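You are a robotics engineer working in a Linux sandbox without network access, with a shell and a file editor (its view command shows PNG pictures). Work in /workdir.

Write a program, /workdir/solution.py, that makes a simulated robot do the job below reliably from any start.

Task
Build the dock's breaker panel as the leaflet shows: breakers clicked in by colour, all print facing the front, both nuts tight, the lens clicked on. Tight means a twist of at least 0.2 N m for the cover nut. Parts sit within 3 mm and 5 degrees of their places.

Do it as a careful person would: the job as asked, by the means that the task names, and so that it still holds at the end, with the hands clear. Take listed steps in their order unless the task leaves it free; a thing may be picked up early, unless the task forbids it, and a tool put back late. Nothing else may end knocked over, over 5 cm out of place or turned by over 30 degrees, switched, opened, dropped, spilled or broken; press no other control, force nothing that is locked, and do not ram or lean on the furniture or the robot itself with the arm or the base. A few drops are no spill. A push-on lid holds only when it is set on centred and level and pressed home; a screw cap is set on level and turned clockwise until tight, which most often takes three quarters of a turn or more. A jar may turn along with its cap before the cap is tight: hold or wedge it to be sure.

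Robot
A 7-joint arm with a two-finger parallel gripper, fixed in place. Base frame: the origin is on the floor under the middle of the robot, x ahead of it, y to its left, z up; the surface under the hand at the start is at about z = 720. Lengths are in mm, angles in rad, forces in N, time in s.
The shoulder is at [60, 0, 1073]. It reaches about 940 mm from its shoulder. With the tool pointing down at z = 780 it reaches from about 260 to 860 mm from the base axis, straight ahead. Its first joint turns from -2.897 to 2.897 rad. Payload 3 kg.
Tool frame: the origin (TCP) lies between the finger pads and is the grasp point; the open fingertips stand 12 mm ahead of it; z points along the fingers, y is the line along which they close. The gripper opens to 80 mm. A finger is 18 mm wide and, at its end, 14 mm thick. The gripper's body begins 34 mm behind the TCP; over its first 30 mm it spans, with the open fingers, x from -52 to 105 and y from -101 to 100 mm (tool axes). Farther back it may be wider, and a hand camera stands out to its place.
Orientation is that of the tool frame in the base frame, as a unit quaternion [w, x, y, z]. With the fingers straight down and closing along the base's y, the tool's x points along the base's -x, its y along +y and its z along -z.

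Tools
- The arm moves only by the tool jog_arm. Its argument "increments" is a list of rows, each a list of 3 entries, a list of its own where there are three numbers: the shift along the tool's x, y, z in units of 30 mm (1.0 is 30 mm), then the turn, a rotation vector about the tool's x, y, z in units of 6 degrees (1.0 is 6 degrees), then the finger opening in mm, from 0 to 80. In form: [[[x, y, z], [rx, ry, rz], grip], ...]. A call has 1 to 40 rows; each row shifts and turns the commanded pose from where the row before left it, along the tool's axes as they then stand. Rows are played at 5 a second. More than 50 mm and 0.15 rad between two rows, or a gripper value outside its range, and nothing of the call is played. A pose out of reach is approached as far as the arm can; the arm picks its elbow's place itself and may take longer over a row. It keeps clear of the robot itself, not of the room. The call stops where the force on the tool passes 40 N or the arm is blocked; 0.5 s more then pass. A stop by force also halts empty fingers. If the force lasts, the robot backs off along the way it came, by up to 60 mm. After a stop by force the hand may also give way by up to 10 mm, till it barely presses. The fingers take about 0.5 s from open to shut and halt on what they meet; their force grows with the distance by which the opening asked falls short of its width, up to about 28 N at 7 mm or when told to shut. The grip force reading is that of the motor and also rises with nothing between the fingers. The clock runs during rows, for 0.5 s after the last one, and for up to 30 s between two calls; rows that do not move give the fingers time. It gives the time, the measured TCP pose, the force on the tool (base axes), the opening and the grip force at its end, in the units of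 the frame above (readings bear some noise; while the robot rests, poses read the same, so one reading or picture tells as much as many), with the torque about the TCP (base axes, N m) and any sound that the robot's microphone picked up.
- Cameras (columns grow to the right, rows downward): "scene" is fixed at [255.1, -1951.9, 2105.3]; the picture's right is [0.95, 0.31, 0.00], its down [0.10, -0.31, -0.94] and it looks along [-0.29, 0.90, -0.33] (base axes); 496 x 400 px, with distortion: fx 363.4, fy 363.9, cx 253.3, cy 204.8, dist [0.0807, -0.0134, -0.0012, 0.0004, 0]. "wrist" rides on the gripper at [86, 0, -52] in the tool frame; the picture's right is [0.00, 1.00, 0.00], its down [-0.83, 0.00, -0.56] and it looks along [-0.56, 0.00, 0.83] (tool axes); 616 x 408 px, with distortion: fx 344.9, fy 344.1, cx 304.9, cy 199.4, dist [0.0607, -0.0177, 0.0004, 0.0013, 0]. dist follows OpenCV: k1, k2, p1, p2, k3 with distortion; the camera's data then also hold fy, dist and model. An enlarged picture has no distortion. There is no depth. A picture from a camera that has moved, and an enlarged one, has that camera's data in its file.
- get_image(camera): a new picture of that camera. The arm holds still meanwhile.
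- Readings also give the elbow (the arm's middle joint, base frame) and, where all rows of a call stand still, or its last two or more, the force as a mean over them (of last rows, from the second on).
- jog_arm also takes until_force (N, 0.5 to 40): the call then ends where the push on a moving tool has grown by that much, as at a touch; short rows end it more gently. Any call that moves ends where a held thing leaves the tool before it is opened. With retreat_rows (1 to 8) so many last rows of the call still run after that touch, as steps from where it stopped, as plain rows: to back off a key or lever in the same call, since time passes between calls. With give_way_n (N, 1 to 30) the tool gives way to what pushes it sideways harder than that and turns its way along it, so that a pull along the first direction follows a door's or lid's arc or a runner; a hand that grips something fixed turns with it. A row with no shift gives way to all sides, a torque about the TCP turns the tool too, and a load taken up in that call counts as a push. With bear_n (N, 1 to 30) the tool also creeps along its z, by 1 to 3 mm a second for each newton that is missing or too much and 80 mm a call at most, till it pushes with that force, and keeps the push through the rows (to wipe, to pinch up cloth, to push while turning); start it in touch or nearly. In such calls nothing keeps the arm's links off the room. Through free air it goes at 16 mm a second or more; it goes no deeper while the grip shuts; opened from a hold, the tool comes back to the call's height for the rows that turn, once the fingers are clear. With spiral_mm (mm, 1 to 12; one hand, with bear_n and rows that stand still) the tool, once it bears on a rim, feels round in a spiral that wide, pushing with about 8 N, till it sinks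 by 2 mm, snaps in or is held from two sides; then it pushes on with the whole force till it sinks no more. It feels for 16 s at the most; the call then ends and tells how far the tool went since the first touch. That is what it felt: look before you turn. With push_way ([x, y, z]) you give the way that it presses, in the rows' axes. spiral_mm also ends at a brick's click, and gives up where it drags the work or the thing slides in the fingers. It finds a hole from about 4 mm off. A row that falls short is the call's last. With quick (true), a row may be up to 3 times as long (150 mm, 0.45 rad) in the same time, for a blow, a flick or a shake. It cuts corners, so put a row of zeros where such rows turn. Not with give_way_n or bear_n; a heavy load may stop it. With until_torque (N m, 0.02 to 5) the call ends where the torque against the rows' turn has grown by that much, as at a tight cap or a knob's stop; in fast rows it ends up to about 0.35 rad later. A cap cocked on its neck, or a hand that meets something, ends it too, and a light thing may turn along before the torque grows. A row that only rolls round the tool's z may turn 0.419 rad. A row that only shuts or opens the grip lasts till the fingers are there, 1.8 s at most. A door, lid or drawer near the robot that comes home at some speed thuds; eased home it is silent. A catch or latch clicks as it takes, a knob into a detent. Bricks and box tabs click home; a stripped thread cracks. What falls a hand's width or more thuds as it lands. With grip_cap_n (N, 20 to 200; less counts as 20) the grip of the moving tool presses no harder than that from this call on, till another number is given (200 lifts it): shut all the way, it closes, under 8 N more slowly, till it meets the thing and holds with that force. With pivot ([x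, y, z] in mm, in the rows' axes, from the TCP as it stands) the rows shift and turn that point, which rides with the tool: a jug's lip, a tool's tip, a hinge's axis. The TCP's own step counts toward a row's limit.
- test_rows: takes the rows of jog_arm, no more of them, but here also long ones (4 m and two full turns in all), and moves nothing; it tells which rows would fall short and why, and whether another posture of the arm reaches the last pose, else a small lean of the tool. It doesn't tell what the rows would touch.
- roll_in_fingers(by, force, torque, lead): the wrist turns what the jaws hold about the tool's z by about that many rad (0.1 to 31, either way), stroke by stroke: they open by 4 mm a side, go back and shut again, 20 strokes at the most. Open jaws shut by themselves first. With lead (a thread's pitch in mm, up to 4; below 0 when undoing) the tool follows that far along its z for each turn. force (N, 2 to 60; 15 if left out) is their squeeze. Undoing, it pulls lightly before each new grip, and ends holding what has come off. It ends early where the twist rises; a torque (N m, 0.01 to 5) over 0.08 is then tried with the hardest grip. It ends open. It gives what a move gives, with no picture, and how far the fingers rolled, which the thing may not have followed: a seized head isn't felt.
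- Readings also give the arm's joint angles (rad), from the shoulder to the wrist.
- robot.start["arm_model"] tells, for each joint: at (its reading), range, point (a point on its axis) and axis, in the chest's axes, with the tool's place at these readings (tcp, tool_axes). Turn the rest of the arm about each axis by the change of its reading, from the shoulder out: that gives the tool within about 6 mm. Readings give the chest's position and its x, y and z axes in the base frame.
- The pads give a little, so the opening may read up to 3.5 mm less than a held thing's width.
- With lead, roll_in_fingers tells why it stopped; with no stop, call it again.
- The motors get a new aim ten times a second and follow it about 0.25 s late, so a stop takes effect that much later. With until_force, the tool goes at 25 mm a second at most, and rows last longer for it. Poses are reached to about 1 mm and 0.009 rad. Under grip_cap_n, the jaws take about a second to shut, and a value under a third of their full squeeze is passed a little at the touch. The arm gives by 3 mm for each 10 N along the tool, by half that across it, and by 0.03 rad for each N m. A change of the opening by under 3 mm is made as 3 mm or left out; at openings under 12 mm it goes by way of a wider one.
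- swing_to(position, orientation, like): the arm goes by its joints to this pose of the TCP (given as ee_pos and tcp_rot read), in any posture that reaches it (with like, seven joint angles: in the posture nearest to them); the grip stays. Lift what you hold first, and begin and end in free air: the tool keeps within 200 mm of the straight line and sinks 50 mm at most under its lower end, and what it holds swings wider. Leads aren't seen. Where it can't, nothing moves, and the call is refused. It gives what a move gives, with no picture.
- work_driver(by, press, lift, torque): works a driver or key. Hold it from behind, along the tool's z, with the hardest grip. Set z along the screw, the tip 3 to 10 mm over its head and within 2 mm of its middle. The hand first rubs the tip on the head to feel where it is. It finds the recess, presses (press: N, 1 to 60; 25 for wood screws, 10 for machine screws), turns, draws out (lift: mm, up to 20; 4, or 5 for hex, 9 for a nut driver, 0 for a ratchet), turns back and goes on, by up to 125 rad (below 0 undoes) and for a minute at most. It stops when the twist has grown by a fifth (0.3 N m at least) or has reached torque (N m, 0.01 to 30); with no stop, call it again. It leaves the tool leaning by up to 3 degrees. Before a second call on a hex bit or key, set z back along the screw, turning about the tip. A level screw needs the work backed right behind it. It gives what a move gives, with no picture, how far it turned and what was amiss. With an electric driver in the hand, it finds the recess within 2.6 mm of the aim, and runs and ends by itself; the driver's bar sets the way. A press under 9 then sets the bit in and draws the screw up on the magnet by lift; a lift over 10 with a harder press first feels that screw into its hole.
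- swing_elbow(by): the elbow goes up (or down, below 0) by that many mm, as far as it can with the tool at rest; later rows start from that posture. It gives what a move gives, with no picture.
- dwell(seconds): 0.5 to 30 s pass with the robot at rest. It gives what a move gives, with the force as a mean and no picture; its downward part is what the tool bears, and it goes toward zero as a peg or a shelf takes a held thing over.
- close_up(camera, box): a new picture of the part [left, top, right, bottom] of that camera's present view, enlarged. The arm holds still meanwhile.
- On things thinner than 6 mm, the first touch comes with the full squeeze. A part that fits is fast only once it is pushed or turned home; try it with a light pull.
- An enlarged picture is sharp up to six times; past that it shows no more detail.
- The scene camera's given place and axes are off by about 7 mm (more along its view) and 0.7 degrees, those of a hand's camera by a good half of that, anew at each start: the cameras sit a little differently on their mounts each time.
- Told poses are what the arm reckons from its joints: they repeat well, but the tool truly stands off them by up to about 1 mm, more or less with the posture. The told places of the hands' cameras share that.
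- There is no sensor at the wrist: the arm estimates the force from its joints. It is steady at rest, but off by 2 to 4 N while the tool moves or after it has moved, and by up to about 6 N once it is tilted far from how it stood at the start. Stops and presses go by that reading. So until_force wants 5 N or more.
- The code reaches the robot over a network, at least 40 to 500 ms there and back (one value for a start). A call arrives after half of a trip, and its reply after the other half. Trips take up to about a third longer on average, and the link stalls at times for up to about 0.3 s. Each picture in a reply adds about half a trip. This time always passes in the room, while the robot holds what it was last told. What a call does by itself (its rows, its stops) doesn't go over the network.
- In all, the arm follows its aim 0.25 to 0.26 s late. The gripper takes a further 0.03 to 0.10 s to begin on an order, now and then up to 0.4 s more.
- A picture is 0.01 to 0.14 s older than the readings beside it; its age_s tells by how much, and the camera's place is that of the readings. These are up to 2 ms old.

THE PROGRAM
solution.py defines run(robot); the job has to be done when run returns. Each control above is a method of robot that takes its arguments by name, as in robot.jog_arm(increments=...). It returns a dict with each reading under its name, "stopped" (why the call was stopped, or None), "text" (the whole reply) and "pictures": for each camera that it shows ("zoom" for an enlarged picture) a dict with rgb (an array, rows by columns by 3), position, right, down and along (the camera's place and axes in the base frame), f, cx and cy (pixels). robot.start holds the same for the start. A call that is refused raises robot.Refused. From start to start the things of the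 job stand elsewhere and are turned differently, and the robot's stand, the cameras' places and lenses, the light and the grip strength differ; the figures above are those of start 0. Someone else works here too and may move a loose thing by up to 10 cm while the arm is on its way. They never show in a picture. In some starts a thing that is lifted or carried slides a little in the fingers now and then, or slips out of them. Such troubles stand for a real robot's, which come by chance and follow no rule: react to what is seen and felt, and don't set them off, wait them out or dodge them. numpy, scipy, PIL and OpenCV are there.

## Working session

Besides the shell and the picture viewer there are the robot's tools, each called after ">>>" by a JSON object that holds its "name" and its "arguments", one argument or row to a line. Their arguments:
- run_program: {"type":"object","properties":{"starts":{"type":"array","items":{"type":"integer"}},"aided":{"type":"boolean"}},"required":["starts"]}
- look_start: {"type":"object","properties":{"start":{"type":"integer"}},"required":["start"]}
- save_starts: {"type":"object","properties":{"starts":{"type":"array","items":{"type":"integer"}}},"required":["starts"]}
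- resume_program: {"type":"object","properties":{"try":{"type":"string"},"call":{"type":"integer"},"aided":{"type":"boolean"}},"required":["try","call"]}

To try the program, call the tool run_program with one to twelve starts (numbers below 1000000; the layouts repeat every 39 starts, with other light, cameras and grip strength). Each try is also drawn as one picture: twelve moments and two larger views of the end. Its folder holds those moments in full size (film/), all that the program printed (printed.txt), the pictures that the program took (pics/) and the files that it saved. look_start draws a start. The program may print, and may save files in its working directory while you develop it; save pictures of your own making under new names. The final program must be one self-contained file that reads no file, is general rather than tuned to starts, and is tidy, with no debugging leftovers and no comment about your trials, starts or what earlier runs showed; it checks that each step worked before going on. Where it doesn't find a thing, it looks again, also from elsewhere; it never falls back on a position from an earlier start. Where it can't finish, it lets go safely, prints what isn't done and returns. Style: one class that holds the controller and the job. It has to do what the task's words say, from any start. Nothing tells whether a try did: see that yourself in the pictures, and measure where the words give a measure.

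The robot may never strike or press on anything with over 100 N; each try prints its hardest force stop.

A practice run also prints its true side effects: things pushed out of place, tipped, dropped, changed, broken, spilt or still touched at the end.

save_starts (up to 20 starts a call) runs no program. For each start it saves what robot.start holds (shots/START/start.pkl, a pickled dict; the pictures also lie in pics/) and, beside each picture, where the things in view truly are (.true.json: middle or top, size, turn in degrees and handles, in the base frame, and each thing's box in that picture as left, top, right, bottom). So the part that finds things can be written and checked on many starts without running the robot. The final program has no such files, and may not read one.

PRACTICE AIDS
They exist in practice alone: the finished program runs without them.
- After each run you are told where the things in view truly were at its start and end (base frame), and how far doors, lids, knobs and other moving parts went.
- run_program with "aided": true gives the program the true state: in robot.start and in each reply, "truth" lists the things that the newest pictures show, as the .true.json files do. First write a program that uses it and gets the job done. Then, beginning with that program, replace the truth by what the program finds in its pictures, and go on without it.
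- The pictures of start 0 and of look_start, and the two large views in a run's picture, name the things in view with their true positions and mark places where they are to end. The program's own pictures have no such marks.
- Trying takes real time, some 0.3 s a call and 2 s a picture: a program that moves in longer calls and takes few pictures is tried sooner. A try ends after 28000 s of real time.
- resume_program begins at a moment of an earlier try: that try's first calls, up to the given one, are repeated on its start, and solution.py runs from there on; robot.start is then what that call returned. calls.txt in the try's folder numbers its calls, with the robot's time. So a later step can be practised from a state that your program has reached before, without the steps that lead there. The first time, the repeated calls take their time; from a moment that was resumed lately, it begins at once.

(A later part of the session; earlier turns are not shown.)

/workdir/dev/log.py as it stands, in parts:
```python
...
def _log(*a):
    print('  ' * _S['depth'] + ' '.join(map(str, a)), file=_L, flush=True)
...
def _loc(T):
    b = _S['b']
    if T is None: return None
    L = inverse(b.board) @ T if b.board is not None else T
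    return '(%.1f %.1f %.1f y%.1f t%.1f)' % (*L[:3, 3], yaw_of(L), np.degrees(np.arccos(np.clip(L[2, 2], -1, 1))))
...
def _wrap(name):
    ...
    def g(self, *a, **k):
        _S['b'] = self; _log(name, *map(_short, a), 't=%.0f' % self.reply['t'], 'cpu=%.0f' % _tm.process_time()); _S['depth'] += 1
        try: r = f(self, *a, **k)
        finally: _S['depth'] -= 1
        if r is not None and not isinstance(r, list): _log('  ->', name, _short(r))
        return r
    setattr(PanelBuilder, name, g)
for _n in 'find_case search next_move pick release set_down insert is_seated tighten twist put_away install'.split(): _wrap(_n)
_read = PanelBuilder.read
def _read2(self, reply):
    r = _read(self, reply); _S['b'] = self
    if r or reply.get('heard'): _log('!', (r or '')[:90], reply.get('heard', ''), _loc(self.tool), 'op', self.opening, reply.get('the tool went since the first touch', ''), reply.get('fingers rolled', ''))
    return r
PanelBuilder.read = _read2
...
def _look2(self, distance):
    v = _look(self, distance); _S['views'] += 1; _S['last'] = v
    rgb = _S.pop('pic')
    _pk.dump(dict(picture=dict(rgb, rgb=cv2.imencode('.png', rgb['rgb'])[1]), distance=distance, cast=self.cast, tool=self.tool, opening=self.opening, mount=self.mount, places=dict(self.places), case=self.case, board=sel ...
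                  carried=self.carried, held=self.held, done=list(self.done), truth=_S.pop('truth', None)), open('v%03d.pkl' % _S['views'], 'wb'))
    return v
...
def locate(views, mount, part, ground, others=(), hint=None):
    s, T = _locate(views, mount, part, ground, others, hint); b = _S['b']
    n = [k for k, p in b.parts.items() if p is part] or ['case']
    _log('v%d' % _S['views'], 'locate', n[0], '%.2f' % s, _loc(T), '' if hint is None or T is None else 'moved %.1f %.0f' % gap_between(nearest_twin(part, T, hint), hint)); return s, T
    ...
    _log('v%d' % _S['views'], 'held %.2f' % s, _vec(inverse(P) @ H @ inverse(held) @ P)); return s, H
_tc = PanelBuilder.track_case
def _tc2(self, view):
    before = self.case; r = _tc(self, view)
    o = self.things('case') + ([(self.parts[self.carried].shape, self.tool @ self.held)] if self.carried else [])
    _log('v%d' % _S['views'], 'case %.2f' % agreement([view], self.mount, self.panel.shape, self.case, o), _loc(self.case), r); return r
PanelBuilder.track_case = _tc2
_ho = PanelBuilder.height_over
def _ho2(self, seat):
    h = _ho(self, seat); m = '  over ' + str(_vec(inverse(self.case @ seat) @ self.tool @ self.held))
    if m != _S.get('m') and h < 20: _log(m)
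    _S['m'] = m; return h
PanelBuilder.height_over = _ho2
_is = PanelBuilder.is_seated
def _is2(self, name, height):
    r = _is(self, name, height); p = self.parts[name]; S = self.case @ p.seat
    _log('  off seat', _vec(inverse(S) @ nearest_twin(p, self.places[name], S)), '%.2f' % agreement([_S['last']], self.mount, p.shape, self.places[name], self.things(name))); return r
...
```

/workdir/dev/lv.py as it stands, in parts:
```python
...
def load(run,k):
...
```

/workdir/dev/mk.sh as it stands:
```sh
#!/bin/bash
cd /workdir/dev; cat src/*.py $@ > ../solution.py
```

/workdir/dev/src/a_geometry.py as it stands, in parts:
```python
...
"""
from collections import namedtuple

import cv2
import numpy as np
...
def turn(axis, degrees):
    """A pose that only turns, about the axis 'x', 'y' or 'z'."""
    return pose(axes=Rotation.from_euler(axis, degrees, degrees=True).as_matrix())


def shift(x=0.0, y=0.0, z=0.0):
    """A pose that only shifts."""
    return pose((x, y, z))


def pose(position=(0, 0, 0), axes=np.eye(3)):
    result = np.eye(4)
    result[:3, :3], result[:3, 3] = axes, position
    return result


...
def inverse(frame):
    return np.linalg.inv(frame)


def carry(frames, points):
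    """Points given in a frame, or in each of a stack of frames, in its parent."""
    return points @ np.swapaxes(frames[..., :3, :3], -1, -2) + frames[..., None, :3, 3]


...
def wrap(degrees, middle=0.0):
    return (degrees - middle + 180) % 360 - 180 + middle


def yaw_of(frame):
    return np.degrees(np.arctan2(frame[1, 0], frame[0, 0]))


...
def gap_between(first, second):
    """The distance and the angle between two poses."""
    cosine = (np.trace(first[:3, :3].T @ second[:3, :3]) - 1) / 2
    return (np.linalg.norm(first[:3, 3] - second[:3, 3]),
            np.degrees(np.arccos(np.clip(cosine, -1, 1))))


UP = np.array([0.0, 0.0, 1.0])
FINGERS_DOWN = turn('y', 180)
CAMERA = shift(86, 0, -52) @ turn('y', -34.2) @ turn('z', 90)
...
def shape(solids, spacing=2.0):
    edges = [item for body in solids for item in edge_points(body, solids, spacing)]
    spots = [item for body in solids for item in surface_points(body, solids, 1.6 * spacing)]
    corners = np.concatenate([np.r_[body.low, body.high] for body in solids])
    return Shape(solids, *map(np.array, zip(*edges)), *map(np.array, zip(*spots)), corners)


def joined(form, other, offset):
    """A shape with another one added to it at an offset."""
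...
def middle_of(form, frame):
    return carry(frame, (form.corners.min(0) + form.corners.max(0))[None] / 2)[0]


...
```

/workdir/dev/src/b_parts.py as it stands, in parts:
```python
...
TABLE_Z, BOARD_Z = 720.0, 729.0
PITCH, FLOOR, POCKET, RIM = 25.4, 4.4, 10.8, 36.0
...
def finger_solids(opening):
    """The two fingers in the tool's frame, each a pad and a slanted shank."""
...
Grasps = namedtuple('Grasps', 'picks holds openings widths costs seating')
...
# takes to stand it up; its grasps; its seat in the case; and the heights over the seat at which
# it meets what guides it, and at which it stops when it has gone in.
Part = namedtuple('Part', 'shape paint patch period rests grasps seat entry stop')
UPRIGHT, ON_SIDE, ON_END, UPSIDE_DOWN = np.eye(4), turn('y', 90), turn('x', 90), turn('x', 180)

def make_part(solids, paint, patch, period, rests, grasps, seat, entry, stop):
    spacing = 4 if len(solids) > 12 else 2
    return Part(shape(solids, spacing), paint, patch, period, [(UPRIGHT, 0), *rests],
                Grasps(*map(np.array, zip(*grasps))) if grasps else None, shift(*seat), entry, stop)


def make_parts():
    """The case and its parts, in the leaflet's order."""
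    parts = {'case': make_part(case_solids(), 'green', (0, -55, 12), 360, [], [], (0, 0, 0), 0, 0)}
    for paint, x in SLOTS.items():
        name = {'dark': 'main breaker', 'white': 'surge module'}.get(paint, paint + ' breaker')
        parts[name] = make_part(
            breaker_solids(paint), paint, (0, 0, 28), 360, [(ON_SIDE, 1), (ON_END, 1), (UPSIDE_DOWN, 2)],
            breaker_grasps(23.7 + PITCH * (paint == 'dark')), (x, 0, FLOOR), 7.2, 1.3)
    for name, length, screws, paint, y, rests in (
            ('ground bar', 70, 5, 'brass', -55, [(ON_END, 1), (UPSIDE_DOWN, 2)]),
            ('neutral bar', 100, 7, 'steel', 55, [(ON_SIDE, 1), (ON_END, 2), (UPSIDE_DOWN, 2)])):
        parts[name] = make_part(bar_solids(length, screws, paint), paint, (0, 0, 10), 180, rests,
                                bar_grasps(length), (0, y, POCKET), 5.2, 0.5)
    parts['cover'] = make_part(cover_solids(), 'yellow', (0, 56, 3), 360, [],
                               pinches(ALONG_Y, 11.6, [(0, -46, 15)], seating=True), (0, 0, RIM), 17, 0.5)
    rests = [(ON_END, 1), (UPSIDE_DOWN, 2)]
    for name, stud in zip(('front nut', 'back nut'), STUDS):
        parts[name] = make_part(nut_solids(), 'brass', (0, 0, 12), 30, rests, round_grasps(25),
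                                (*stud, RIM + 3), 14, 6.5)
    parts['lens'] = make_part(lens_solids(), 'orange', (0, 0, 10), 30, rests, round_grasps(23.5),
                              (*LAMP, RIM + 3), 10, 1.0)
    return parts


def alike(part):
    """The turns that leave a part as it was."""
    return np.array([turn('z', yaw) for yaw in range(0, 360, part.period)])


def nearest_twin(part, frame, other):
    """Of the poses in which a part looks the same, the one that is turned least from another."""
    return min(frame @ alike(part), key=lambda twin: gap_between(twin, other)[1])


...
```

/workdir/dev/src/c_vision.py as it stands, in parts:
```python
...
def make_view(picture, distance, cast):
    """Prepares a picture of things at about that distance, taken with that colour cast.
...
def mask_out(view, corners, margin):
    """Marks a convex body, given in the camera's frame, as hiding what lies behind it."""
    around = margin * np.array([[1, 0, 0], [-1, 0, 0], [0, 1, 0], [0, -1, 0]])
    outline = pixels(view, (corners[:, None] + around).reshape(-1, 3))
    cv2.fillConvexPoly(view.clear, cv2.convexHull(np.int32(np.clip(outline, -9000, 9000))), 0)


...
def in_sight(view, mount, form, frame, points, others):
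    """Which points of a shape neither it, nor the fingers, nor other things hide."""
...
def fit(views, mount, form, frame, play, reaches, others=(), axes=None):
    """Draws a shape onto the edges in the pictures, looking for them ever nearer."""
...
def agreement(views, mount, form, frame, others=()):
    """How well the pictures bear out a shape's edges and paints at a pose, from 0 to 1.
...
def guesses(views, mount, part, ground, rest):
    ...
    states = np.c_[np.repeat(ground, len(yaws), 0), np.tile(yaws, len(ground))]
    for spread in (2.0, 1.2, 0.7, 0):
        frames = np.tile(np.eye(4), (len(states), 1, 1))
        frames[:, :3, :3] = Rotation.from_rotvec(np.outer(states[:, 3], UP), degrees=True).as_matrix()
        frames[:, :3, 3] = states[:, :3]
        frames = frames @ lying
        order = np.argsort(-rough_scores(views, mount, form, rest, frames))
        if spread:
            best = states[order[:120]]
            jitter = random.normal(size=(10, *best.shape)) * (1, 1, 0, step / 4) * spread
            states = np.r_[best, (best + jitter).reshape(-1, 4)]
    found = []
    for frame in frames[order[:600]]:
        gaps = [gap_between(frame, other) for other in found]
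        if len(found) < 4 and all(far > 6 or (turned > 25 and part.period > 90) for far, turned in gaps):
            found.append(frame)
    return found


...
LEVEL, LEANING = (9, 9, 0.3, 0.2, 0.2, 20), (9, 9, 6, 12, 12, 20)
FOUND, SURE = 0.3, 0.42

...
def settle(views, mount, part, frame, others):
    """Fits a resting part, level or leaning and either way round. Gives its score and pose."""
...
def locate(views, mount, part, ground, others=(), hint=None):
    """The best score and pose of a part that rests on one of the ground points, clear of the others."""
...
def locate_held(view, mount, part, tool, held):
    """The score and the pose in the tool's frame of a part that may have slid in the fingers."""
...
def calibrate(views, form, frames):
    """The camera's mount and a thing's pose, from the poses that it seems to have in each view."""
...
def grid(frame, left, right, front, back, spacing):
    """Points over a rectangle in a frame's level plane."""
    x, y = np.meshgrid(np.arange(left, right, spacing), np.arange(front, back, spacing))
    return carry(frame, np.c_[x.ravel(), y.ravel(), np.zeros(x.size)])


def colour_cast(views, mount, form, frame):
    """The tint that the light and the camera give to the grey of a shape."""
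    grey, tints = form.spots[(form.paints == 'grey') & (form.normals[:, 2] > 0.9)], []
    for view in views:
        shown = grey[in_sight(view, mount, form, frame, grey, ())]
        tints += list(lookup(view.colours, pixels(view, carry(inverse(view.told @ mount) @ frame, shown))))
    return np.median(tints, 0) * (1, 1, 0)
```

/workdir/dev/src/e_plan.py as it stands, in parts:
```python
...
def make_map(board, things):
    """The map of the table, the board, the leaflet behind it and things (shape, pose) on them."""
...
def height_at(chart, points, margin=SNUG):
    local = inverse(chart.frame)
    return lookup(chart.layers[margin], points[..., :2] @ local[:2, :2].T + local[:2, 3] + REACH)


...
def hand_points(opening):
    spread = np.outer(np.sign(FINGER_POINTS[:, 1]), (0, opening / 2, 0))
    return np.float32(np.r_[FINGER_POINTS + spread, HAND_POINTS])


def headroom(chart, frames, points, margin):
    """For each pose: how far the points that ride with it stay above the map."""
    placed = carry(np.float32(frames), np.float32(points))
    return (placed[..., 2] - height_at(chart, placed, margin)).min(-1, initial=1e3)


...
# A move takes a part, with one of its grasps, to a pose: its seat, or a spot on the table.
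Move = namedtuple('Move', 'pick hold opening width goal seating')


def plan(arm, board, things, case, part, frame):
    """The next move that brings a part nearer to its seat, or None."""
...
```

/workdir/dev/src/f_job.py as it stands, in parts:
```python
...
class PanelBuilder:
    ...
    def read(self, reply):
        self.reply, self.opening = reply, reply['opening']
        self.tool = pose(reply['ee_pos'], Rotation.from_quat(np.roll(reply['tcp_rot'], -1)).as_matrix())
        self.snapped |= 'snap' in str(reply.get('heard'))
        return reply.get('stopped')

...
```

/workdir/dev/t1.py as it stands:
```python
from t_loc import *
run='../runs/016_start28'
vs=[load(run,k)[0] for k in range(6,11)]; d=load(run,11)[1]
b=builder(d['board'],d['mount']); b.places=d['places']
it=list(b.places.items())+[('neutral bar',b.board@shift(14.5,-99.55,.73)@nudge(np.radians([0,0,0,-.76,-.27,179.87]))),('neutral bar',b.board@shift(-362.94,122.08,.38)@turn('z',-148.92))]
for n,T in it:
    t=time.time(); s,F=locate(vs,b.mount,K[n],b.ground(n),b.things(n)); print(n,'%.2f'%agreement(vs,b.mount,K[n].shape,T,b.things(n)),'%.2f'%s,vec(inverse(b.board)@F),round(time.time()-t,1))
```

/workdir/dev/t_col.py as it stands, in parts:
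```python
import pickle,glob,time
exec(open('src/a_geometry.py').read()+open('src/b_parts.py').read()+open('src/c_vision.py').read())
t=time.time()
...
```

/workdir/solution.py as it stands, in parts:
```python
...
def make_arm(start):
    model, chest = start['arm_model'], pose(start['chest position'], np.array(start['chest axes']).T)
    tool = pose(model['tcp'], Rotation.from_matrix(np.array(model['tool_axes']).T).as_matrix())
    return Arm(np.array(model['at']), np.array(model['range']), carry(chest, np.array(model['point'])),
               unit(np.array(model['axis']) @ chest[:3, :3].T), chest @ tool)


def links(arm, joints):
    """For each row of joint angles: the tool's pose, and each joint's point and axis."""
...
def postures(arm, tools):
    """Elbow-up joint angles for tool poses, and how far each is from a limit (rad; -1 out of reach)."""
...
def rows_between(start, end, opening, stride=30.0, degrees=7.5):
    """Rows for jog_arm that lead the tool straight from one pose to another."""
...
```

```bash
cd /workdir/dev; python - <<'EOF'
p='src/c_vision.py'; s=open(p).read()
s=s.replace('''            best = states[order[:120]]
''','''            squares = np.unique(states[order, :2] // 50, axis=0, return_inverse=True)[1].ravel()
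            ranks = np.cumsum(squares[:2000, None] == np.unique(squares[:2000]), 0)
            ranks = ranks[np.arange(len(ranks)), np.unique(squares[:2000], return_inverse=True)[1]]
            best = states[order[:2000][ranks <= 30][:150]]
''')
s=s.replace('''    for frame in frames[order[:600]]:
        gaps = [gap_between(frame, other) for other in found]
        if len(found) < 4 and all(far > 6 or (turned > 25 and part.period > 90) for far, turned in gaps):
            found.append(frame)
''','''    for frame in frames[order[:1200]]:
        near = [gap for gap in (gap_between(frame, other) for other in found) if gap[0] < 60]
        if len(near) < 3 and all(far > 6 or (turned > 25 and part.period > 90) for far, turned in near):
            found.append(frame)
        if len(found) == 7:
            break
''')
open(p,'w').write(s)
EOF
python t1.py
```

```text
cover 0.73 0.73 [280.1   60.41   9.54   0.1    0.09   0.08] 2.0
main breaker 0.65 0.65 [-324.27   40.96   -0.45    0.24    0.13   82.96] 2.4
surge module 0.59 0.59 [-195.12  -68.6    -0.47   -0.57    0.26    0.06] 2.6
red breaker 0.59 0.59 [-335.54  -68.27   -0.73    0.02    0.72   -0.4 ] 2.1
yellow breaker 0.60 0.60 [-257.85   24.74    0.26   -0.11   -0.42    0.08] 2.8
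blue breaker 0.61 0.61 [-265.15  -68.32   -0.36   -0.12   -0.13    0.03] 2.0
green breaker 0.60 0.60 [-195.51   24.99   -0.26    0.19    0.75    0.14] 2.8
front nut 0.60 0.59 [320.96 -77.62  -0.18   0.15   0.05 107.65] 1.5
back nut 0.58 0.58 [279.94 -67.77  -0.19  -0.04   0.21 109.76] 1.5
lens 0.55 0.56 [194.8  -68.79   0.67   0.02   0.07  60.57] 1.1
ground bar 0.62 0.62 [-183.98  122.06    0.59   -0.12   -0.21   85.68] 2.2
neutral bar 0.32 0.51 [-362.93  122.1     0.51   -0.36    0.81 -148.9 ] 2.1
neutral bar 0.43 0.51 [-362.93  122.1     0.51   -0.36    0.81 -148.9 ] 2.1
neutral bar 0.50 0.51 [-362.93  122.1     0.51   -0.36    0.81 -148.9 ] 2.2
```

```bash
cd /workdir/dev; cp src/f_job.py src_old/f_job_1.py; cat > src/f_job.py <<'EOF'


# ---------------------------------------------------------------- the job

HOVER = 80.0
TIGHT = 0.2
SURVEY = [(-290, 0), (-150, -90), (-150, 90), (70, -40), (280, -20)]


def expect(condition, mishap):
    if not condition:
        raise InterruptedError(mishap)


class PanelBuilder:
    """Drives the robot and builds the panel.

    A mishap that can be mended raises InterruptedError, and the part's step is
    begun anew from what is then known. A step that can't be done raises RuntimeError.
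    """

    def __init__(self, robot):
        self.robot, self.arm, self.parts = robot, make_arm(robot.start), make_parts()
        self.to_do = [name for name in self.parts if name != 'case']
        self.board = None
        self.places = {}  # the poses of the case and of the loose parts
        self.doubts = {}  # the things that have to be looked for, each with the point to begin at
        self.load = None  # what the fingers hold
        self.mount, self.cast = np.eye(4), np.array([0.05, -0.06, 0])
        self.asked, self.snapped = 80.0, False
        self.read(robot.start)

    # ---- moving

    def read(self, reply):
        """Takes in the readings, notices a slip, and tells why the call was stopped."""
        self.reply, self.opening = reply, reply['opening']
        self.tool = pose(reply['ee_pos'], Rotation.from_quat(np.roll(reply['tcp_rot'], -1)).as_matrix())
        self.snapped |= 'snap' in str(reply.get('heard'))
        if self.load and self.opening < self.load.width - 5:
            self.doubts[self.load.name], self.load = self.tool[:3, 3], None
            self.asked = max(self.opening, 12.0)
            raise InterruptedError('it slipped out of the fingers')
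        return reply.get('stopped')

    def move(self, target, stride=25, **options):
        rows = rows_between(self.tool, target, self.asked, stride)
        return self.read(self.robot.jog_arm(increments=rows, **options))

    def feel(self, target, force=8, stride=5):
        """Moves slowly to a pose and tells whether it got there; a touch ends the move."""
        for _ in range(4):
            before = self.tool
            self.move(target, stride, until_force=force)
            if gap_between(self.tool, target)[0] < 2:
                return True
            if gap_between(self.tool, before)[0] < 2:
                break
        return False

    def rise(self):
        if self.tool[2, 3] < BOARD_Z + HOVER + 20:
            above = self.tool
            self.move(shift(z=18) @ above, 6)
            self.move(shift(z=HOVER) @ above)

    def stand(self, rows, **options):
        still = [[0, 0, 0], [0, 0, 0], self.asked]
        return self.read(self.robot.jog_arm(increments=[still] * rows, **options))

    def press(self, force, rows, **options):
        """Pushes straight down."""
        return self.stand(rows, bear_n=force, push_way=list(-self.tool[2, :3]), **options)

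    def grip(self, opening):
        self.asked = float(opening)
        self.stand(1)

    def swing(self, target, joints):
        orientation = np.roll(Rotation.from_matrix(target[:3, :3]).as_quat(), 1)
        self.read(self.robot.swing_to(position=list(target[:3, 3]), orientation=list(orientation),
                                      like=list(joints)))
        expect(gap_between(self.tool, target)[0] < 20, 'the arm was held up')

    def travel(self, target):
        """Goes to a pose in free air: up as far as the map demands, across by the joints, and down."""
        points = hand_points(max(self.opening, self.asked))
        if self.load:
            points = np.r_[points, carry(self.load.held, self.parts[self.load.name].shape.edges)]
        chart = self.board is not None and make_map(self.board, self.things())
        for level in range(810, 1050, 30):
            ends = np.array([shift(z=max(0, level - end[2, 3])) @ end for end in (self.tool, target)])
            first, last = postures(self.arm, ends)[0]
            way = np.linspace(first, last, 31)
            if not chart or headroom(chart, links(self.arm, way)[0], points, WIDE).min() > 20:
                break
        if level > self.tool[2, 3] + 1:
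            self.move(ends[0])
        try:
            self.swing(ends[1], last)
        except self.robot.Refused:
            for joints in way[6::6]:
                self.swing(links(self.arm, joints[None])[0][0], joints)
        if level > target[2, 3] + 1:
            self.move(target)

    # ---- looking

    def things(self, *apart_from):
        """The shapes and poses of all that is known to stand on the table."""
        return [(self.parts[name].shape, frame) for name, frame in self.places.items()
                if name not in apart_from]

    def look(self, distance):
        rows, columns = self.robot.start['pictures']['wrist']['rgb'].shape[:2]
        picture = self.robot.close_up(camera='wrist', box=[0, 0, columns, rows])['pictures']['zoom']
        view = make_view(picture, distance, self.cast)
        hand = inverse(view.told @ self.mount) @ self.tool
        for body in finger_solids(self.opening):
            mask_out(view, carry(hand, np.r_[body.low, body.high]), 1.0 if self.load else 3.0)
        return view

    def look_at(self, point, distance, elevation, heading):
        """A view of a point from as near to that way as the arm can hold the camera."""
        bearing = np.degrees(np.arctan2(point[1], point[0]))
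        ways = sorted(((around, up) for around in range(-120, 240, 15) for up in range(50, 105, 5)),
                      key=lambda way: abs(wrap(way[0] - heading)) / 30 + abs(way[1] - elevation) / 4)
        tools = np.array([shift(*point) @ turn('z', bearing + around) @ turn('y', up - 55.8) @ FINGERS_DOWN
                          @ pose(axes=CAMERA[:3, :3]) @ shift(z=-distance) @ inverse(CAMERA)
                          for around, up in ways])
        usable = postures(self.arm, tools)[1] > 0.2
        if self.board is not None:
            usable &= headroom(make_map(self.board, self.things()), tools, hand_points(80), WIDE) > 30
        if self.asked < 80:
            self.grip(80)
        if usable.any():
            self.travel(tools[usable.argmax()])
        return self.look(distance)

    def survey(self, elevation=90, heading=150):
        return [self.look_at((self.board @ shift(*at))[:3, 3], 370, elevation, heading) for at in SURVEY]

    def find_case(self):
        """Looks round for the case, then calibrates the camera on it. Gives views of the board."""
        part = self.parts['case']
        for bearing in (15, 50, -20, 85, -55, 15):
            middle = turn('z', bearing) @ shift(640, 0, BOARD_Z)
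            view = self.look_at(middle[:3, 3], 520, 75, 0)
            score, case = locate([view], self.mount, part, grid(middle, -350, 350, -500, 500, 5))
            if score < FAINT:
                continue
            self.board = self.places['case'] = case
            self.cast = colour_cast([view], self.mount, part.shape, case)
            views = [self.look_at(case[:3, 3], *way)
                     for way in ((240, 56, 0), (260, 85, 90), (230, 70, 180), (240, 56, -90))]
            views += self.survey()
            finds = [locate([view], self.mount, part, grid(case, -40, 40, -85, -25, 4)) for view in views]
            good = [k for k, (score, _) in enumerate(finds) if score > FOUND]
            if len(good) > 3:
                self.board, self.mount = calibrate([views[k] for k in good], part.shape,
                                                   [finds[k][1] for k in good])
                self.places['case'] = self.board
                return views[4:]
        raise RuntimeError('the case is not to be seen')

    def ground(self, name, around=None, radius=0, on_things=False):
        """Points of the bare table and board, or on top of other things, where a part may rest."""
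        points = grid(self.board, -500, 500, -260, 182, 3)
        if around is not None:
            points = points[np.linalg.norm(points[:, :2] - around[:2], axis=1) < radius]
        bare = height_at(make_map(self.board, []), points)
        chart = make_map(self.board, self.things(name))
        points[:, 2] = height_at(chart, points, ROOMY if on_things else SNUG)
        points = points[(points[:, 2] > bare) == on_things]
        return points + 10 * UP * (name == 'cover' and not on_things)

    def spot(self, name, views, ground, hint=None, least=FOUND):
        """Looks for a thing in some views, and notes where it is if it shows."""
        part = self.parts[name]
        score, frame = locate(views, self.mount, part, ground, self.things(name), hint)
        if score > least:
            self.places[name] = frame if hint is None else nearest_twin(part, frame, hint)
            self.doubts.pop(name, None)
        return score > least

    def review(self, views):
        """Puts those things in doubt that should show in the views where they were, but don't."""
        for name, frame in self.places.items():
            form, others = self.parts[name].shape, self.things(name)
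            share = max(in_sight(view, self.mount, form, frame, form.spots, others).mean() for view in views)
            if share > 0.25 and agreement(views, self.mount, form, frame, others) < FAINT:
                self.doubts.setdefault(name, middle_of(form, frame))

    def inspect(self, name, point, hint):
        """Looks for a thing round a point, from close by and from two sides."""
        size = np.ptp(self.parts[name].shape.corners[:, 0])
        point = np.r_[point[:2], BOARD_Z + 10]
        views = [self.look_at(point, 190 + 0.6 * size, *way) for way in ((85, 150), (62, 60))]
        found = any(self.spot(name, views, self.ground(name, point, 170, on_things), hint, SURE)
                    for on_things in (False, True))
        self.review(views)
        return found

    def search(self, name):
        """Finds a thing: round its last place, else wherever views of the whole table suggest."""
        part = self.parts[name]
        if self.doubts[name] is not None and self.inspect(name, self.doubts[name], self.places.get(name)):
            return
        self.places.pop(name, None)
        for way in ((90, 150), (70, 30)):
            views, decoys = self.survey(*way), []
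            self.review(views)
            for on_things in (False, False, False, True, True):
                score, frame = locate(views, self.mount, part, self.ground(name, on_things=on_things),
                                      self.things(name) + decoys)
                if score > FAINT:
                    if self.inspect(name, middle_of(part.shape, frame), frame):
                        return
                    decoys.append((part.shape, frame))
        raise RuntimeError(f'the {name} is not to be seen')

    def track_case(self, view):
        """Refines the case's pose and tells whether the view bears it out."""
        form, others = self.parts['case'].shape, self.things('case')
        if self.load:
            others.append((self.parts[self.load.name].shape, self.tool @ self.load.held))
        case, _ = fit([view], self.mount, form, self.places['case'], (3, 3, 0.4, 0.05, 0.05, 1),
                      (3, 2, 1.2, 0.8, 0.5), others)
        seen = agreement([view], self.mount, form, case, others) > FOUND
        if seen:
            self.places['case'] = case
        else:
            self.doubts['case'] = case[:3, 3]
        return seen

    def track_load(self, view):
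        """Refines the held part's pose in the hand and tells whether the view bears it out."""
        score, held = locate_held(view, self.mount, self.parts[self.load.name], self.tool, self.load.held)
        if score > FOUND:
            self.load = self.load._replace(held=held)
        return score > FOUND

    # ---- picking and placing

    def next_move(self, name):
        move = plan(self.arm, self.board, self.things(name), self.places['case'], self.parts[name],
                    self.places[name])
        if move is None:
            raise RuntimeError(f'no grasp reaches the {name}')
        return move

    def pick(self, name, move):
        """Takes a part, after a last look."""
        part, expected = self.parts[name], self.places[name]
        middle = middle_of(part.shape, expected)
        self.asked = float(move.opening)
        self.travel(shift(z=HOVER) @ expected @ move.pick)
        self.stand(1)
        view, self.doubts[name] = self.look(160), middle
        self.spot(name, [view], self.ground(name, middle, 70 if name == 'cover' else 30), expected)
        self.review([view])
        target = self.places[name] @ move.pick
        far, turned = gap_between(target, expected @ move.pick)
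        room = headroom(make_map(self.board, self.things()), target, hand_points(move.opening), SNUG)
        expect(not self.doubts and far < 10 and turned < 16 and room > 0.5, 'things are not where they were')
        self.doubts[name] = middle
        self.move(shift(z=40) @ target)
        expect(self.feel(shift(z=10) @ target) and self.feel(target), 'the fingers met something')
        self.grip(0)
        if not -4 < self.opening - move.width < 2.5:
            self.grip(move.opening)
            raise InterruptedError('the fingers missed it')
        del self.doubts[name]
        self.load = Load(name, inverse(move.hold), move.width, self.places.pop(name))
        self.rise()

    def release(self):
        """Opens as far as there is room, and rises."""
        load, self.load = self.load, None
        roomy = headroom(make_map(self.board, self.things()), self.tool, hand_points(load.width + 11), SNUG)
        self.places[load.name] = self.tool @ load.held
        self.grip(min(load.width + 11 if roomy > 0 else self.opening + 3.5, 80))
        self.rise()

    def set_down(self, goal):
        self.travel(shift(z=45) @ goal @ inverse(self.load.held))
        tracked = self.track_load(self.look(110))
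        target, name = goal @ inverse(self.load.held), self.load.name
        self.feel(shift(z=12) @ target)
        self.move(shift(z=-2) @ target, 2, until_force=6)
        self.release()
        if not tracked:
            self.doubts[name] = goal[:3, 3]

    def height_over(self, seat):
        return (inverse(self.places['case'] @ seat) @ self.tool @ self.load.held)[2, 3]

    def aim(self, seat):
        """The tool's pose with the held part in its seat, by a new picture."""
        view = self.look(120)
        expect(self.track_load(view), 'it has shifted in the fingers')
        expect(self.track_case(view), 'the case is not where it was')
        return self.places['case'] @ seat @ inverse(self.load.held)

    def insert(self, seat):
        """Lowers the held part into a seat of the case, feeling for the way in, and presses it home."""
        part, aside = self.parts[self.load.name], shift(*1.5 * self.places['case'][:3, 0])
        self.travel(shift(z=60) @ self.places['case'] @ seat @ inverse(self.load.held))
        self.snapped = False
        for _ in range(4):
            target = self.aim(seat)
            self.move(aside @ shift(z=max(self.height_over(seat) - 10, part.entry + 9)) @ target, 5)
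            self.feel(aside @ shift(z=part.entry + 9) @ target)
            self.feel(shift(z=part.entry + 6) @ target)
            target = self.aim(seat)
            self.move(shift(z=part.entry + 4) @ target, 1)
            self.move(shift(z=part.entry + 2) @ target, 1)
            self.move(shift(z=part.stop - 5) @ target, 2, until_force=6)
            if self.height_over(seat) > part.stop + 2.3:
                self.press(10, 5, spiral_mm=2.5)
            if self.height_over(seat) < part.stop + 2.3:
                if part.fixing != 'click':
                    self.aim(seat)
                    if self.height_over(seat) < part.stop + 2.3:
                        return
                for force in (24, 30) * (part.fixing == 'click'):
                    if not self.snapped:
                        self.press(force, 10)
            if self.snapped:
                return
            self.feel(shift(z=part.entry + 20) @ target)
        raise InterruptedError('it does not find its way in')

    def is_seated(self, name, height=0.0):
        """Whether a new picture shows a part that has been let go in its seat, or so far over it."""
        part, view = self.parts[name], self.look(150)
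        self.track_case(view)
        seat = self.places['case'] @ part.seat @ shift(z=height)
        score, self.places[name] = settle([view], self.mount, part, self.places[name], self.things(name))
        far, turned = gap_between(nearest_twin(part, self.places[name], seat), seat)
        return score > FAINT and far < 2.5 and (turned < 4 or part.period < 90)

    def tighten(self, name):
        """Runs a nut down its stud and twists it tight."""
        seat = self.places['case'] @ self.parts[name].seat
        tools = seat @ alike(self.parts[name]) @ shift(z=18) @ FINGERS_DOWN
        joints, room = postures(self.arm, tools)
        target = tools[np.argmin(np.abs(joints[:, 6] + 1.5) + 9 * (room < 0.08))]
        self.grip(40)
        self.travel(shift(z=50) @ target)
        self.move(shift(z=20) @ target)
        self.feel(shift(z=6) @ target)
        for _ in range(8):
            self.feel(target @ turn('z', yaw_of(target) - yaw_of(self.tool)))
            stopped = self.read(self.robot.roll_in_fingers(by=12.5, lead=1, torque=1.75 * TIGHT))
            if stopped and self.twist() > 1.3 * TIGHT:
                self.rise()
                self.places[name] = seat
                return
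        raise RuntimeError(f'the {name} does not get tight')

    def twist(self):
        """Turns the gripped nut on by small steps, and gives the greatest torque that it bore."""
        self.grip(0)
        self.stand(2)
        rest, torques = self.reply['wrist_torque'][2], [0.0]
        while len(torques) < 8 and max(torques) < 1.6 * TIGHT:
            self.read(self.robot.jog_arm(increments=[[[0, 0, 0], [0, 0, 0.2], 0], [[0, 0, 0], [0, 0, 0], 0]]))
            torques.append(self.reply['wrist_torque'][2] - max(rest, 0))
        self.grip(40)
        return max(torques)

    def advance(self, name):
        """Makes one move with a part; tells whether the part is in its seat by it."""
        part = self.parts[name]
        self.rise()
        if self.load:
            self.set_down(self.load.origin)
        for _ in range(2 * len(self.parts)):
            if self.doubts:
                self.search(next(iter(self.doubts)))
        move = self.next_move(name)
        self.pick(name, move)
        if not move.seating:
            self.set_down(move.goal)
            return False
        self.insert(inverse(self.places['case']) @ move.goal)
        self.release()
        if part.fixing == 'thread' and self.is_seated(name, part.stop):
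            self.tighten(name)
        if not (self.is_seated(name) or self.snapped):
            self.doubts[name] = move.goal[:3, 3]
            raise InterruptedError('it is not in its seat')
        return True

    def install(self, name):
        for _ in range(15):
            try:
                if self.advance(name):
                    self.parts['case'] = with_part(self.parts['case'], self.parts[name])
                    del self.places[name]
                    return
            except InterruptedError as mishap:
                print(f'Beginning anew with the {name}: {mishap}.')
        raise RuntimeError(f'the {name} does not go in')

    def build(self):
        try:
            views = self.find_case()
            for name in sorted(self.to_do, key=lambda name: (name != 'cover', 'bar' in name)):
                seen = self.spot(name, views, self.ground(name), least=FAINT)
                self.doubts[name] = middle_of(self.parts[name].shape, self.places[name]) if seen else None
            while self.to_do:
                self.install(self.to_do[0])
                self.to_do.pop(0)
            print('The panel is built.')
        except (RuntimeError, InterruptedError, self.robot.Refused) as trouble:
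            print(f'Stopped: {trouble}. Not done: {", ".join(self.to_do)}.')
        self.leave()

    def leave(self):
        """Puts back what the hand still holds, and takes the hand clear."""
        with suppress(InterruptedError, self.robot.Refused):
            self.rise()
            if self.load:
                self.set_down(self.load.origin)
            self.move(shift(z=40) @ self.tool)


def run(robot):
    PanelBuilder(robot).build()
EOF
python - <<'EOF'
p='src/a_geometry.py'; s=open(p).read()
s=s.replace("from collections import namedtuple\n","from collections import namedtuple\nfrom contextlib import suppress\n"); open(p,'w').write(s)
p='src/c_vision.py'; s=open(p).read()
s=s.replace("FOUND, SURE = 0.3, 0.42","FAINT, FOUND, SURE = 0.25, 0.35, 0.45"); open(p,'w').write(s)
p='src/e_plan.py'; s=open(p).read()
s=s.replace("""Move = namedtuple('Move', 'pick hold opening width goal seating')
""","""Move = namedtuple('Move', 'pick hold opening width goal seating')
# A load is a part in the fingers: its pose in the tool's frame, and the pose it was taken from.
Load = namedtuple('Load', 'name held width origin')
"""); open(p,'w').write(s)
p='src/b_parts.py'; s=open(p).read()
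s=s.replace("""it meets what guides it, and at which it stops when it has gone in.
Part = namedtuple('Part', 'shape paint patch period rests grasps seat entry stop')""","""it meets what guides it, and at which it stops when it has gone in; and what then fixes it.
Part = namedtuple('Part', 'shape paint patch period rests grasps seat entry stop fixing')""")
s=s.replace("def make_part(solids, paint, patch, period, rests, grasps, seat, entry, stop):","def make_part(solids, paint, patch, period, rests, grasps, seat, entry, stop, fixing=None):")
s=s.replace("""                Grasps(*map(np.array, zip(*grasps))) if grasps else None, shift(*seat), entry, stop)""","""                Grasps(*map(np.array, zip(*grasps))) if grasps else None, shift(*seat), entry, stop, fixing)""")
s=s.replace("(x, 0, FLOOR), 7.2, 1.3)","(x, 0, FLOOR), 7.2, 1.3, 'click')").replace("14, 6.5)","14, 6.5, 'thread')").replace("10, 1.0)","10, 1.0, 'click')")
s=s.replace('''def alike(part):''','''def with_part(case, part):
    """The case with a part in its seat; a coloured breaker becomes its telling patch."""
    case = case._replace(shape=joined(case.shape, part.shape, part.seat[:3, 3]))
    if part.paint in ('red', 'blue'):
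        return case._replace(paint=part.paint, patch=part.seat[:3, 3] + part.patch)
    return case


def alike(part):''')
open(p,'w').write(s)

p='log.py'; s=open(p).read()
s=s.replace("'find_case search next_move pick release set_down insert is_seated tighten twist put_away install'","'find_case search inspect next_move pick release set_down insert is_seated tighten twist install'")
s=s.replace("""        try: r = f(self, *a, **k)
""","""        try: r = f(self, *a, **k)
        except (InterruptedError, RuntimeError) as e: _log('!!!', name, e); raise
""")
s=s.replace("""    r = _read(self, reply); _S['b'] = self
    if r or reply.get('heard'): _log('!', (r or '')[:90], reply.get('heard', ''), _loc(self.tool), 'op', self.opening, reply.get('the tool went since the first touch', ''), reply.get('fingers rolled', ''))
    return r""","""    r = reply.get('stopped'); _S['b'] = self
    try: return _read(self, reply)
    finally:
        if r or reply.get('heard'): _log('!', (r or '').split('; the commanded')[0][:130].replace('the force on the tool changed by as much as was asked', 'touch'), reply.get('heard', ''), _loc(self.tool), 'op', self.opening, reply.get('the tool went since the first touch', ''), reply.get('fingers rolled', ''))""")
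s=s.replace("case=self.case, board=self.board,","board=self.board,").replace("carried=self.carried, held=self.held, done=list(self.done)","carried=self.load and self.load.name, held=self.load and self.load.held, to_do=list(self.to_do)")
a=s.index('_tc = '); b=s.index('_ho = ')
s=s[:a]+'''_tc = PanelBuilder.track_case
def _tc2(self, view):
    r = _tc(self, view); C = self.places['case']
    o = self.things('case') + ([(self.parts[self.load.name].shape, self.tool @ self.load.held)] if self.load else [])
    _log('v%d' % _S['views'], 'case %.2f' % agreement([view], self.mount, self.parts['case'].shape, C, o), _loc(C), r); return r
PanelBuilder.track_case = _tc2
_rv = PanelBuilder.review
def _rv2(self, views):
    d = set(self.doubts); _rv(self, views)
    for n in set(self.doubts) - d: _log('v%d' % _S['views'], '!!! doubt', n, '%.2f' % agreement(views, self.mount, self.parts[n].shape, self.places[n], self.things(n)))
PanelBuilder.review = _rv2
'''+s[b:]
s=s.replace("inverse(self.case @ seat) @ self.tool @ self.held","inverse(self.places['case'] @ seat) @ self.tool @ self.load.held").replace("def _is2(self, name, height):","def _is2(self, name, height=0):").replace("S = self.case @ p.seat","S = self.places['case'] @ p.seat").replace("if p is part] or ['case']","if p is part]")
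open(p,'w').write(s)
EOF
./mk.sh log.py; cd ..; python -c "import ast;ast.parse(open('solution.py').read())"; python -m pyflakes solution.py 2>&1 | head
```

```text
python3.13: No module named pyflakes
```

>>> {"name": "run_program", "arguments": {
  "starts": [28,3]
}}

```text
start 28: the program ran to its end; ended at 1100 s after 433 calls; force stops 0; side effects: none; picture: runs/017_start28/film.png
truly, at the start (base frame, mm): neutral bar middle [737.0, 323.0, 737.0], turned 121.0 degrees; ground bar middle [737.0, 144.0, 737.0], turned -4.0 degrees; panel cover middle [675.0, -320.0, 752.0], turned -90.0 degrees; double breaker middle [656.0, 284.0, 753.0], turned -7.0 degrees; surge module middle [547.0, 155.0, 750.0], turned -90.0 degrees; red breaker middle [547.0, 295.0, 753.0], turned -90.0 degrees; yellow breaker middle [640.0, 218.0, 753.0], turned -90.0 degrees; blue breaker middle [547.0, 225.0, 753.0], turned -90.0 degrees; green breaker middle [640.0, 155.0, 753.0], turned -90.0 degrees; cover nut middle [537.0, -361.0, 737.0], turned 0.0 degrees; cover nut middle [547.0, -320.0, 737.0], turned -90.0 degrees; lamp lens middle [546.0, -235.0, 737.0], turned 124.0 degrees; dock panel case middle [615.0, -40.0, 756.0], turned -90.0 degrees; dock panel parts board middle [645.0, -50.0, 729.0], turned -90.0 degrees; dock panel leaflet middle [916.0, 140.0, 853.0], turned -94.0 degrees
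truly, at the end (base frame, mm): panel cover middle [615.0, -40.0, 778.0], turned -90.0 degrees; double breaker middle [615.0, 23.0, 758.0], turned -90.0 degrees; surge module middle [616.0, -15.0, 755.0], turned -91.0 degrees; red breaker middle [615.0, -40.0, 758.0], turned -90.0 degrees; yellow breaker middle [615.0, -66.0, 758.0], turned -90.0 degrees; blue breaker middle [615.0, -91.0, 758.0], turned -90.0 degrees; green breaker middle [615.0, -117.0, 758.0], turned -90.0 degrees; cover nut middle [559.0, 63.0, 776.0], turned -33.0 degrees; cover nut middle [671.0, -144.0, 776.0], turned 141.0 degrees; lamp lens middle [668.0, 55.0, 777.0], turned 114.0 degrees; dock panel case middle [615.0, -40.0, 756.0], turned -90.0 degrees; dock panel parts board middle [645.0, -50.0, 729.0], turned -90.0 degrees; dock panel leaflet middle [916.0, 140.0, 853.0], turned -94.0 degrees; yellow t-shirt middle [928.0, -260.0, 726.0], its own corners (two of the hem, then the upper outer ends) [[804.0, -94.0, 722.0], [804.0, -426.0, 722.0], [907.0, -329.0, 725.0], [912.0, -191.0, 725.0]], the middle of its top edge [828.0, -260.0, 726.0], 52% lying open
truly, parts that move: moth block drawer slides from 0 (shut) to 270 (open) mm: 0 at the start, 0 to 0 on the way, 0 at the end; backup power button slides from 0 (shut) to 4 (open) mm: -0 at the start, -0 to -0 on the way, -0 at the end
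The panel is built.

start 3: the program ran to its end; ended at 1497 s after 584 calls; force stops 0; side effects: none; picture: runs/017_start3/film.png
truly, at the start (base frame, mm): neutral bar middle [832.0, 135.0, 737.0], turned 48.0 degrees; ground bar middle [850.0, 53.0, 737.0], turned 31.0 degrees; panel cover middle [775.0, -420.0, 752.0], turned -90.0 degrees; double breaker middle [740.0, 195.0, 753.0], turned -90.0 degrees; surge module middle [619.0, 35.0, 741.0], turned 105.0 degrees; red breaker middle [647.0, 195.0, 753.0], turned -90.0 degrees; yellow breaker middle [728.0, 125.0, 741.0], turned 165.0 degrees; blue breaker middle [647.0, 125.0, 753.0], turned -90.0 degrees; green breaker middle [740.0, 55.0, 753.0], turned -90.0 degrees; cover nut middle [632.0, -495.0, 737.0], turned -144.0 degrees; cover nut middle [648.0, -403.0, 737.0], turned -168.0 degrees; lamp lens middle [647.0, -350.0, 737.0], turned -90.0 degrees; dock panel case middle [715.0, -140.0, 756.0], turned -90.0 degrees
truly, at the end (base frame, mm): panel cover middle [716.0, -140.0, 778.0], turned -90.0 degrees; double breaker middle [715.0, -76.0, 758.0], turned -90.0 degrees; surge module middle [715.0, -114.0, 755.0], turned -90.0 degrees; red breaker middle [715.0, -140.0, 758.0], turned -91.0 degrees; yellow breaker middle [715.0, -165.0, 758.0], turned -90.0 degrees; blue breaker middle [715.0, -191.0, 758.0], turned -90.0 degrees; green breaker middle [715.0, -216.0, 758.0], turned -90.0 degrees; cover nut middle [659.0, -37.0, 776.0], turned 91.0 degrees; cover nut middle [771.0, -243.0, 776.0], turned 178.0 degrees; lamp lens middle [767.0, -45.0, 777.0], turned 147.0 degrees; dock panel case middle [715.0, -140.0, 756.0], turned -90.0 degrees; dock panel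 parts board middle [746.0, -150.0, 729.0], turned -90.0 degrees; dock panel leaflet middle [1015.0, 37.0, 853.0], turned -89.0 degrees; yellow t-shirt middle [1028.0, -360.0, 726.0], its own corners (two of the hem, then the upper outer ends) [[904.0, -194.0, 722.0], [904.0, -526.0, 722.0], [1007.0, -429.0, 725.0], [1012.0, -291.0, 725.0]], the middle of its top edge [928.0, -360.0, 726.0], 52% lying open
Beginning anew with the surge module: things are not where they were.
Beginning anew with the surge module: things are not where they were.
Beginning anew with the surge module: things are not where they were.
Beginning anew with the surge module: things are not where they were.
Beginning anew with the surge module: things are not where they were.
Beginning anew with the surge module: things are not where they were.
Beginning anew with the surge module: things are not where they were.
Beginning anew with the surge module: things are not where they were.
Beginning anew with the surge module: it slipped out of the fingers.
Beginning anew with the blue breaker: things are not where they were.
The panel is built.
```

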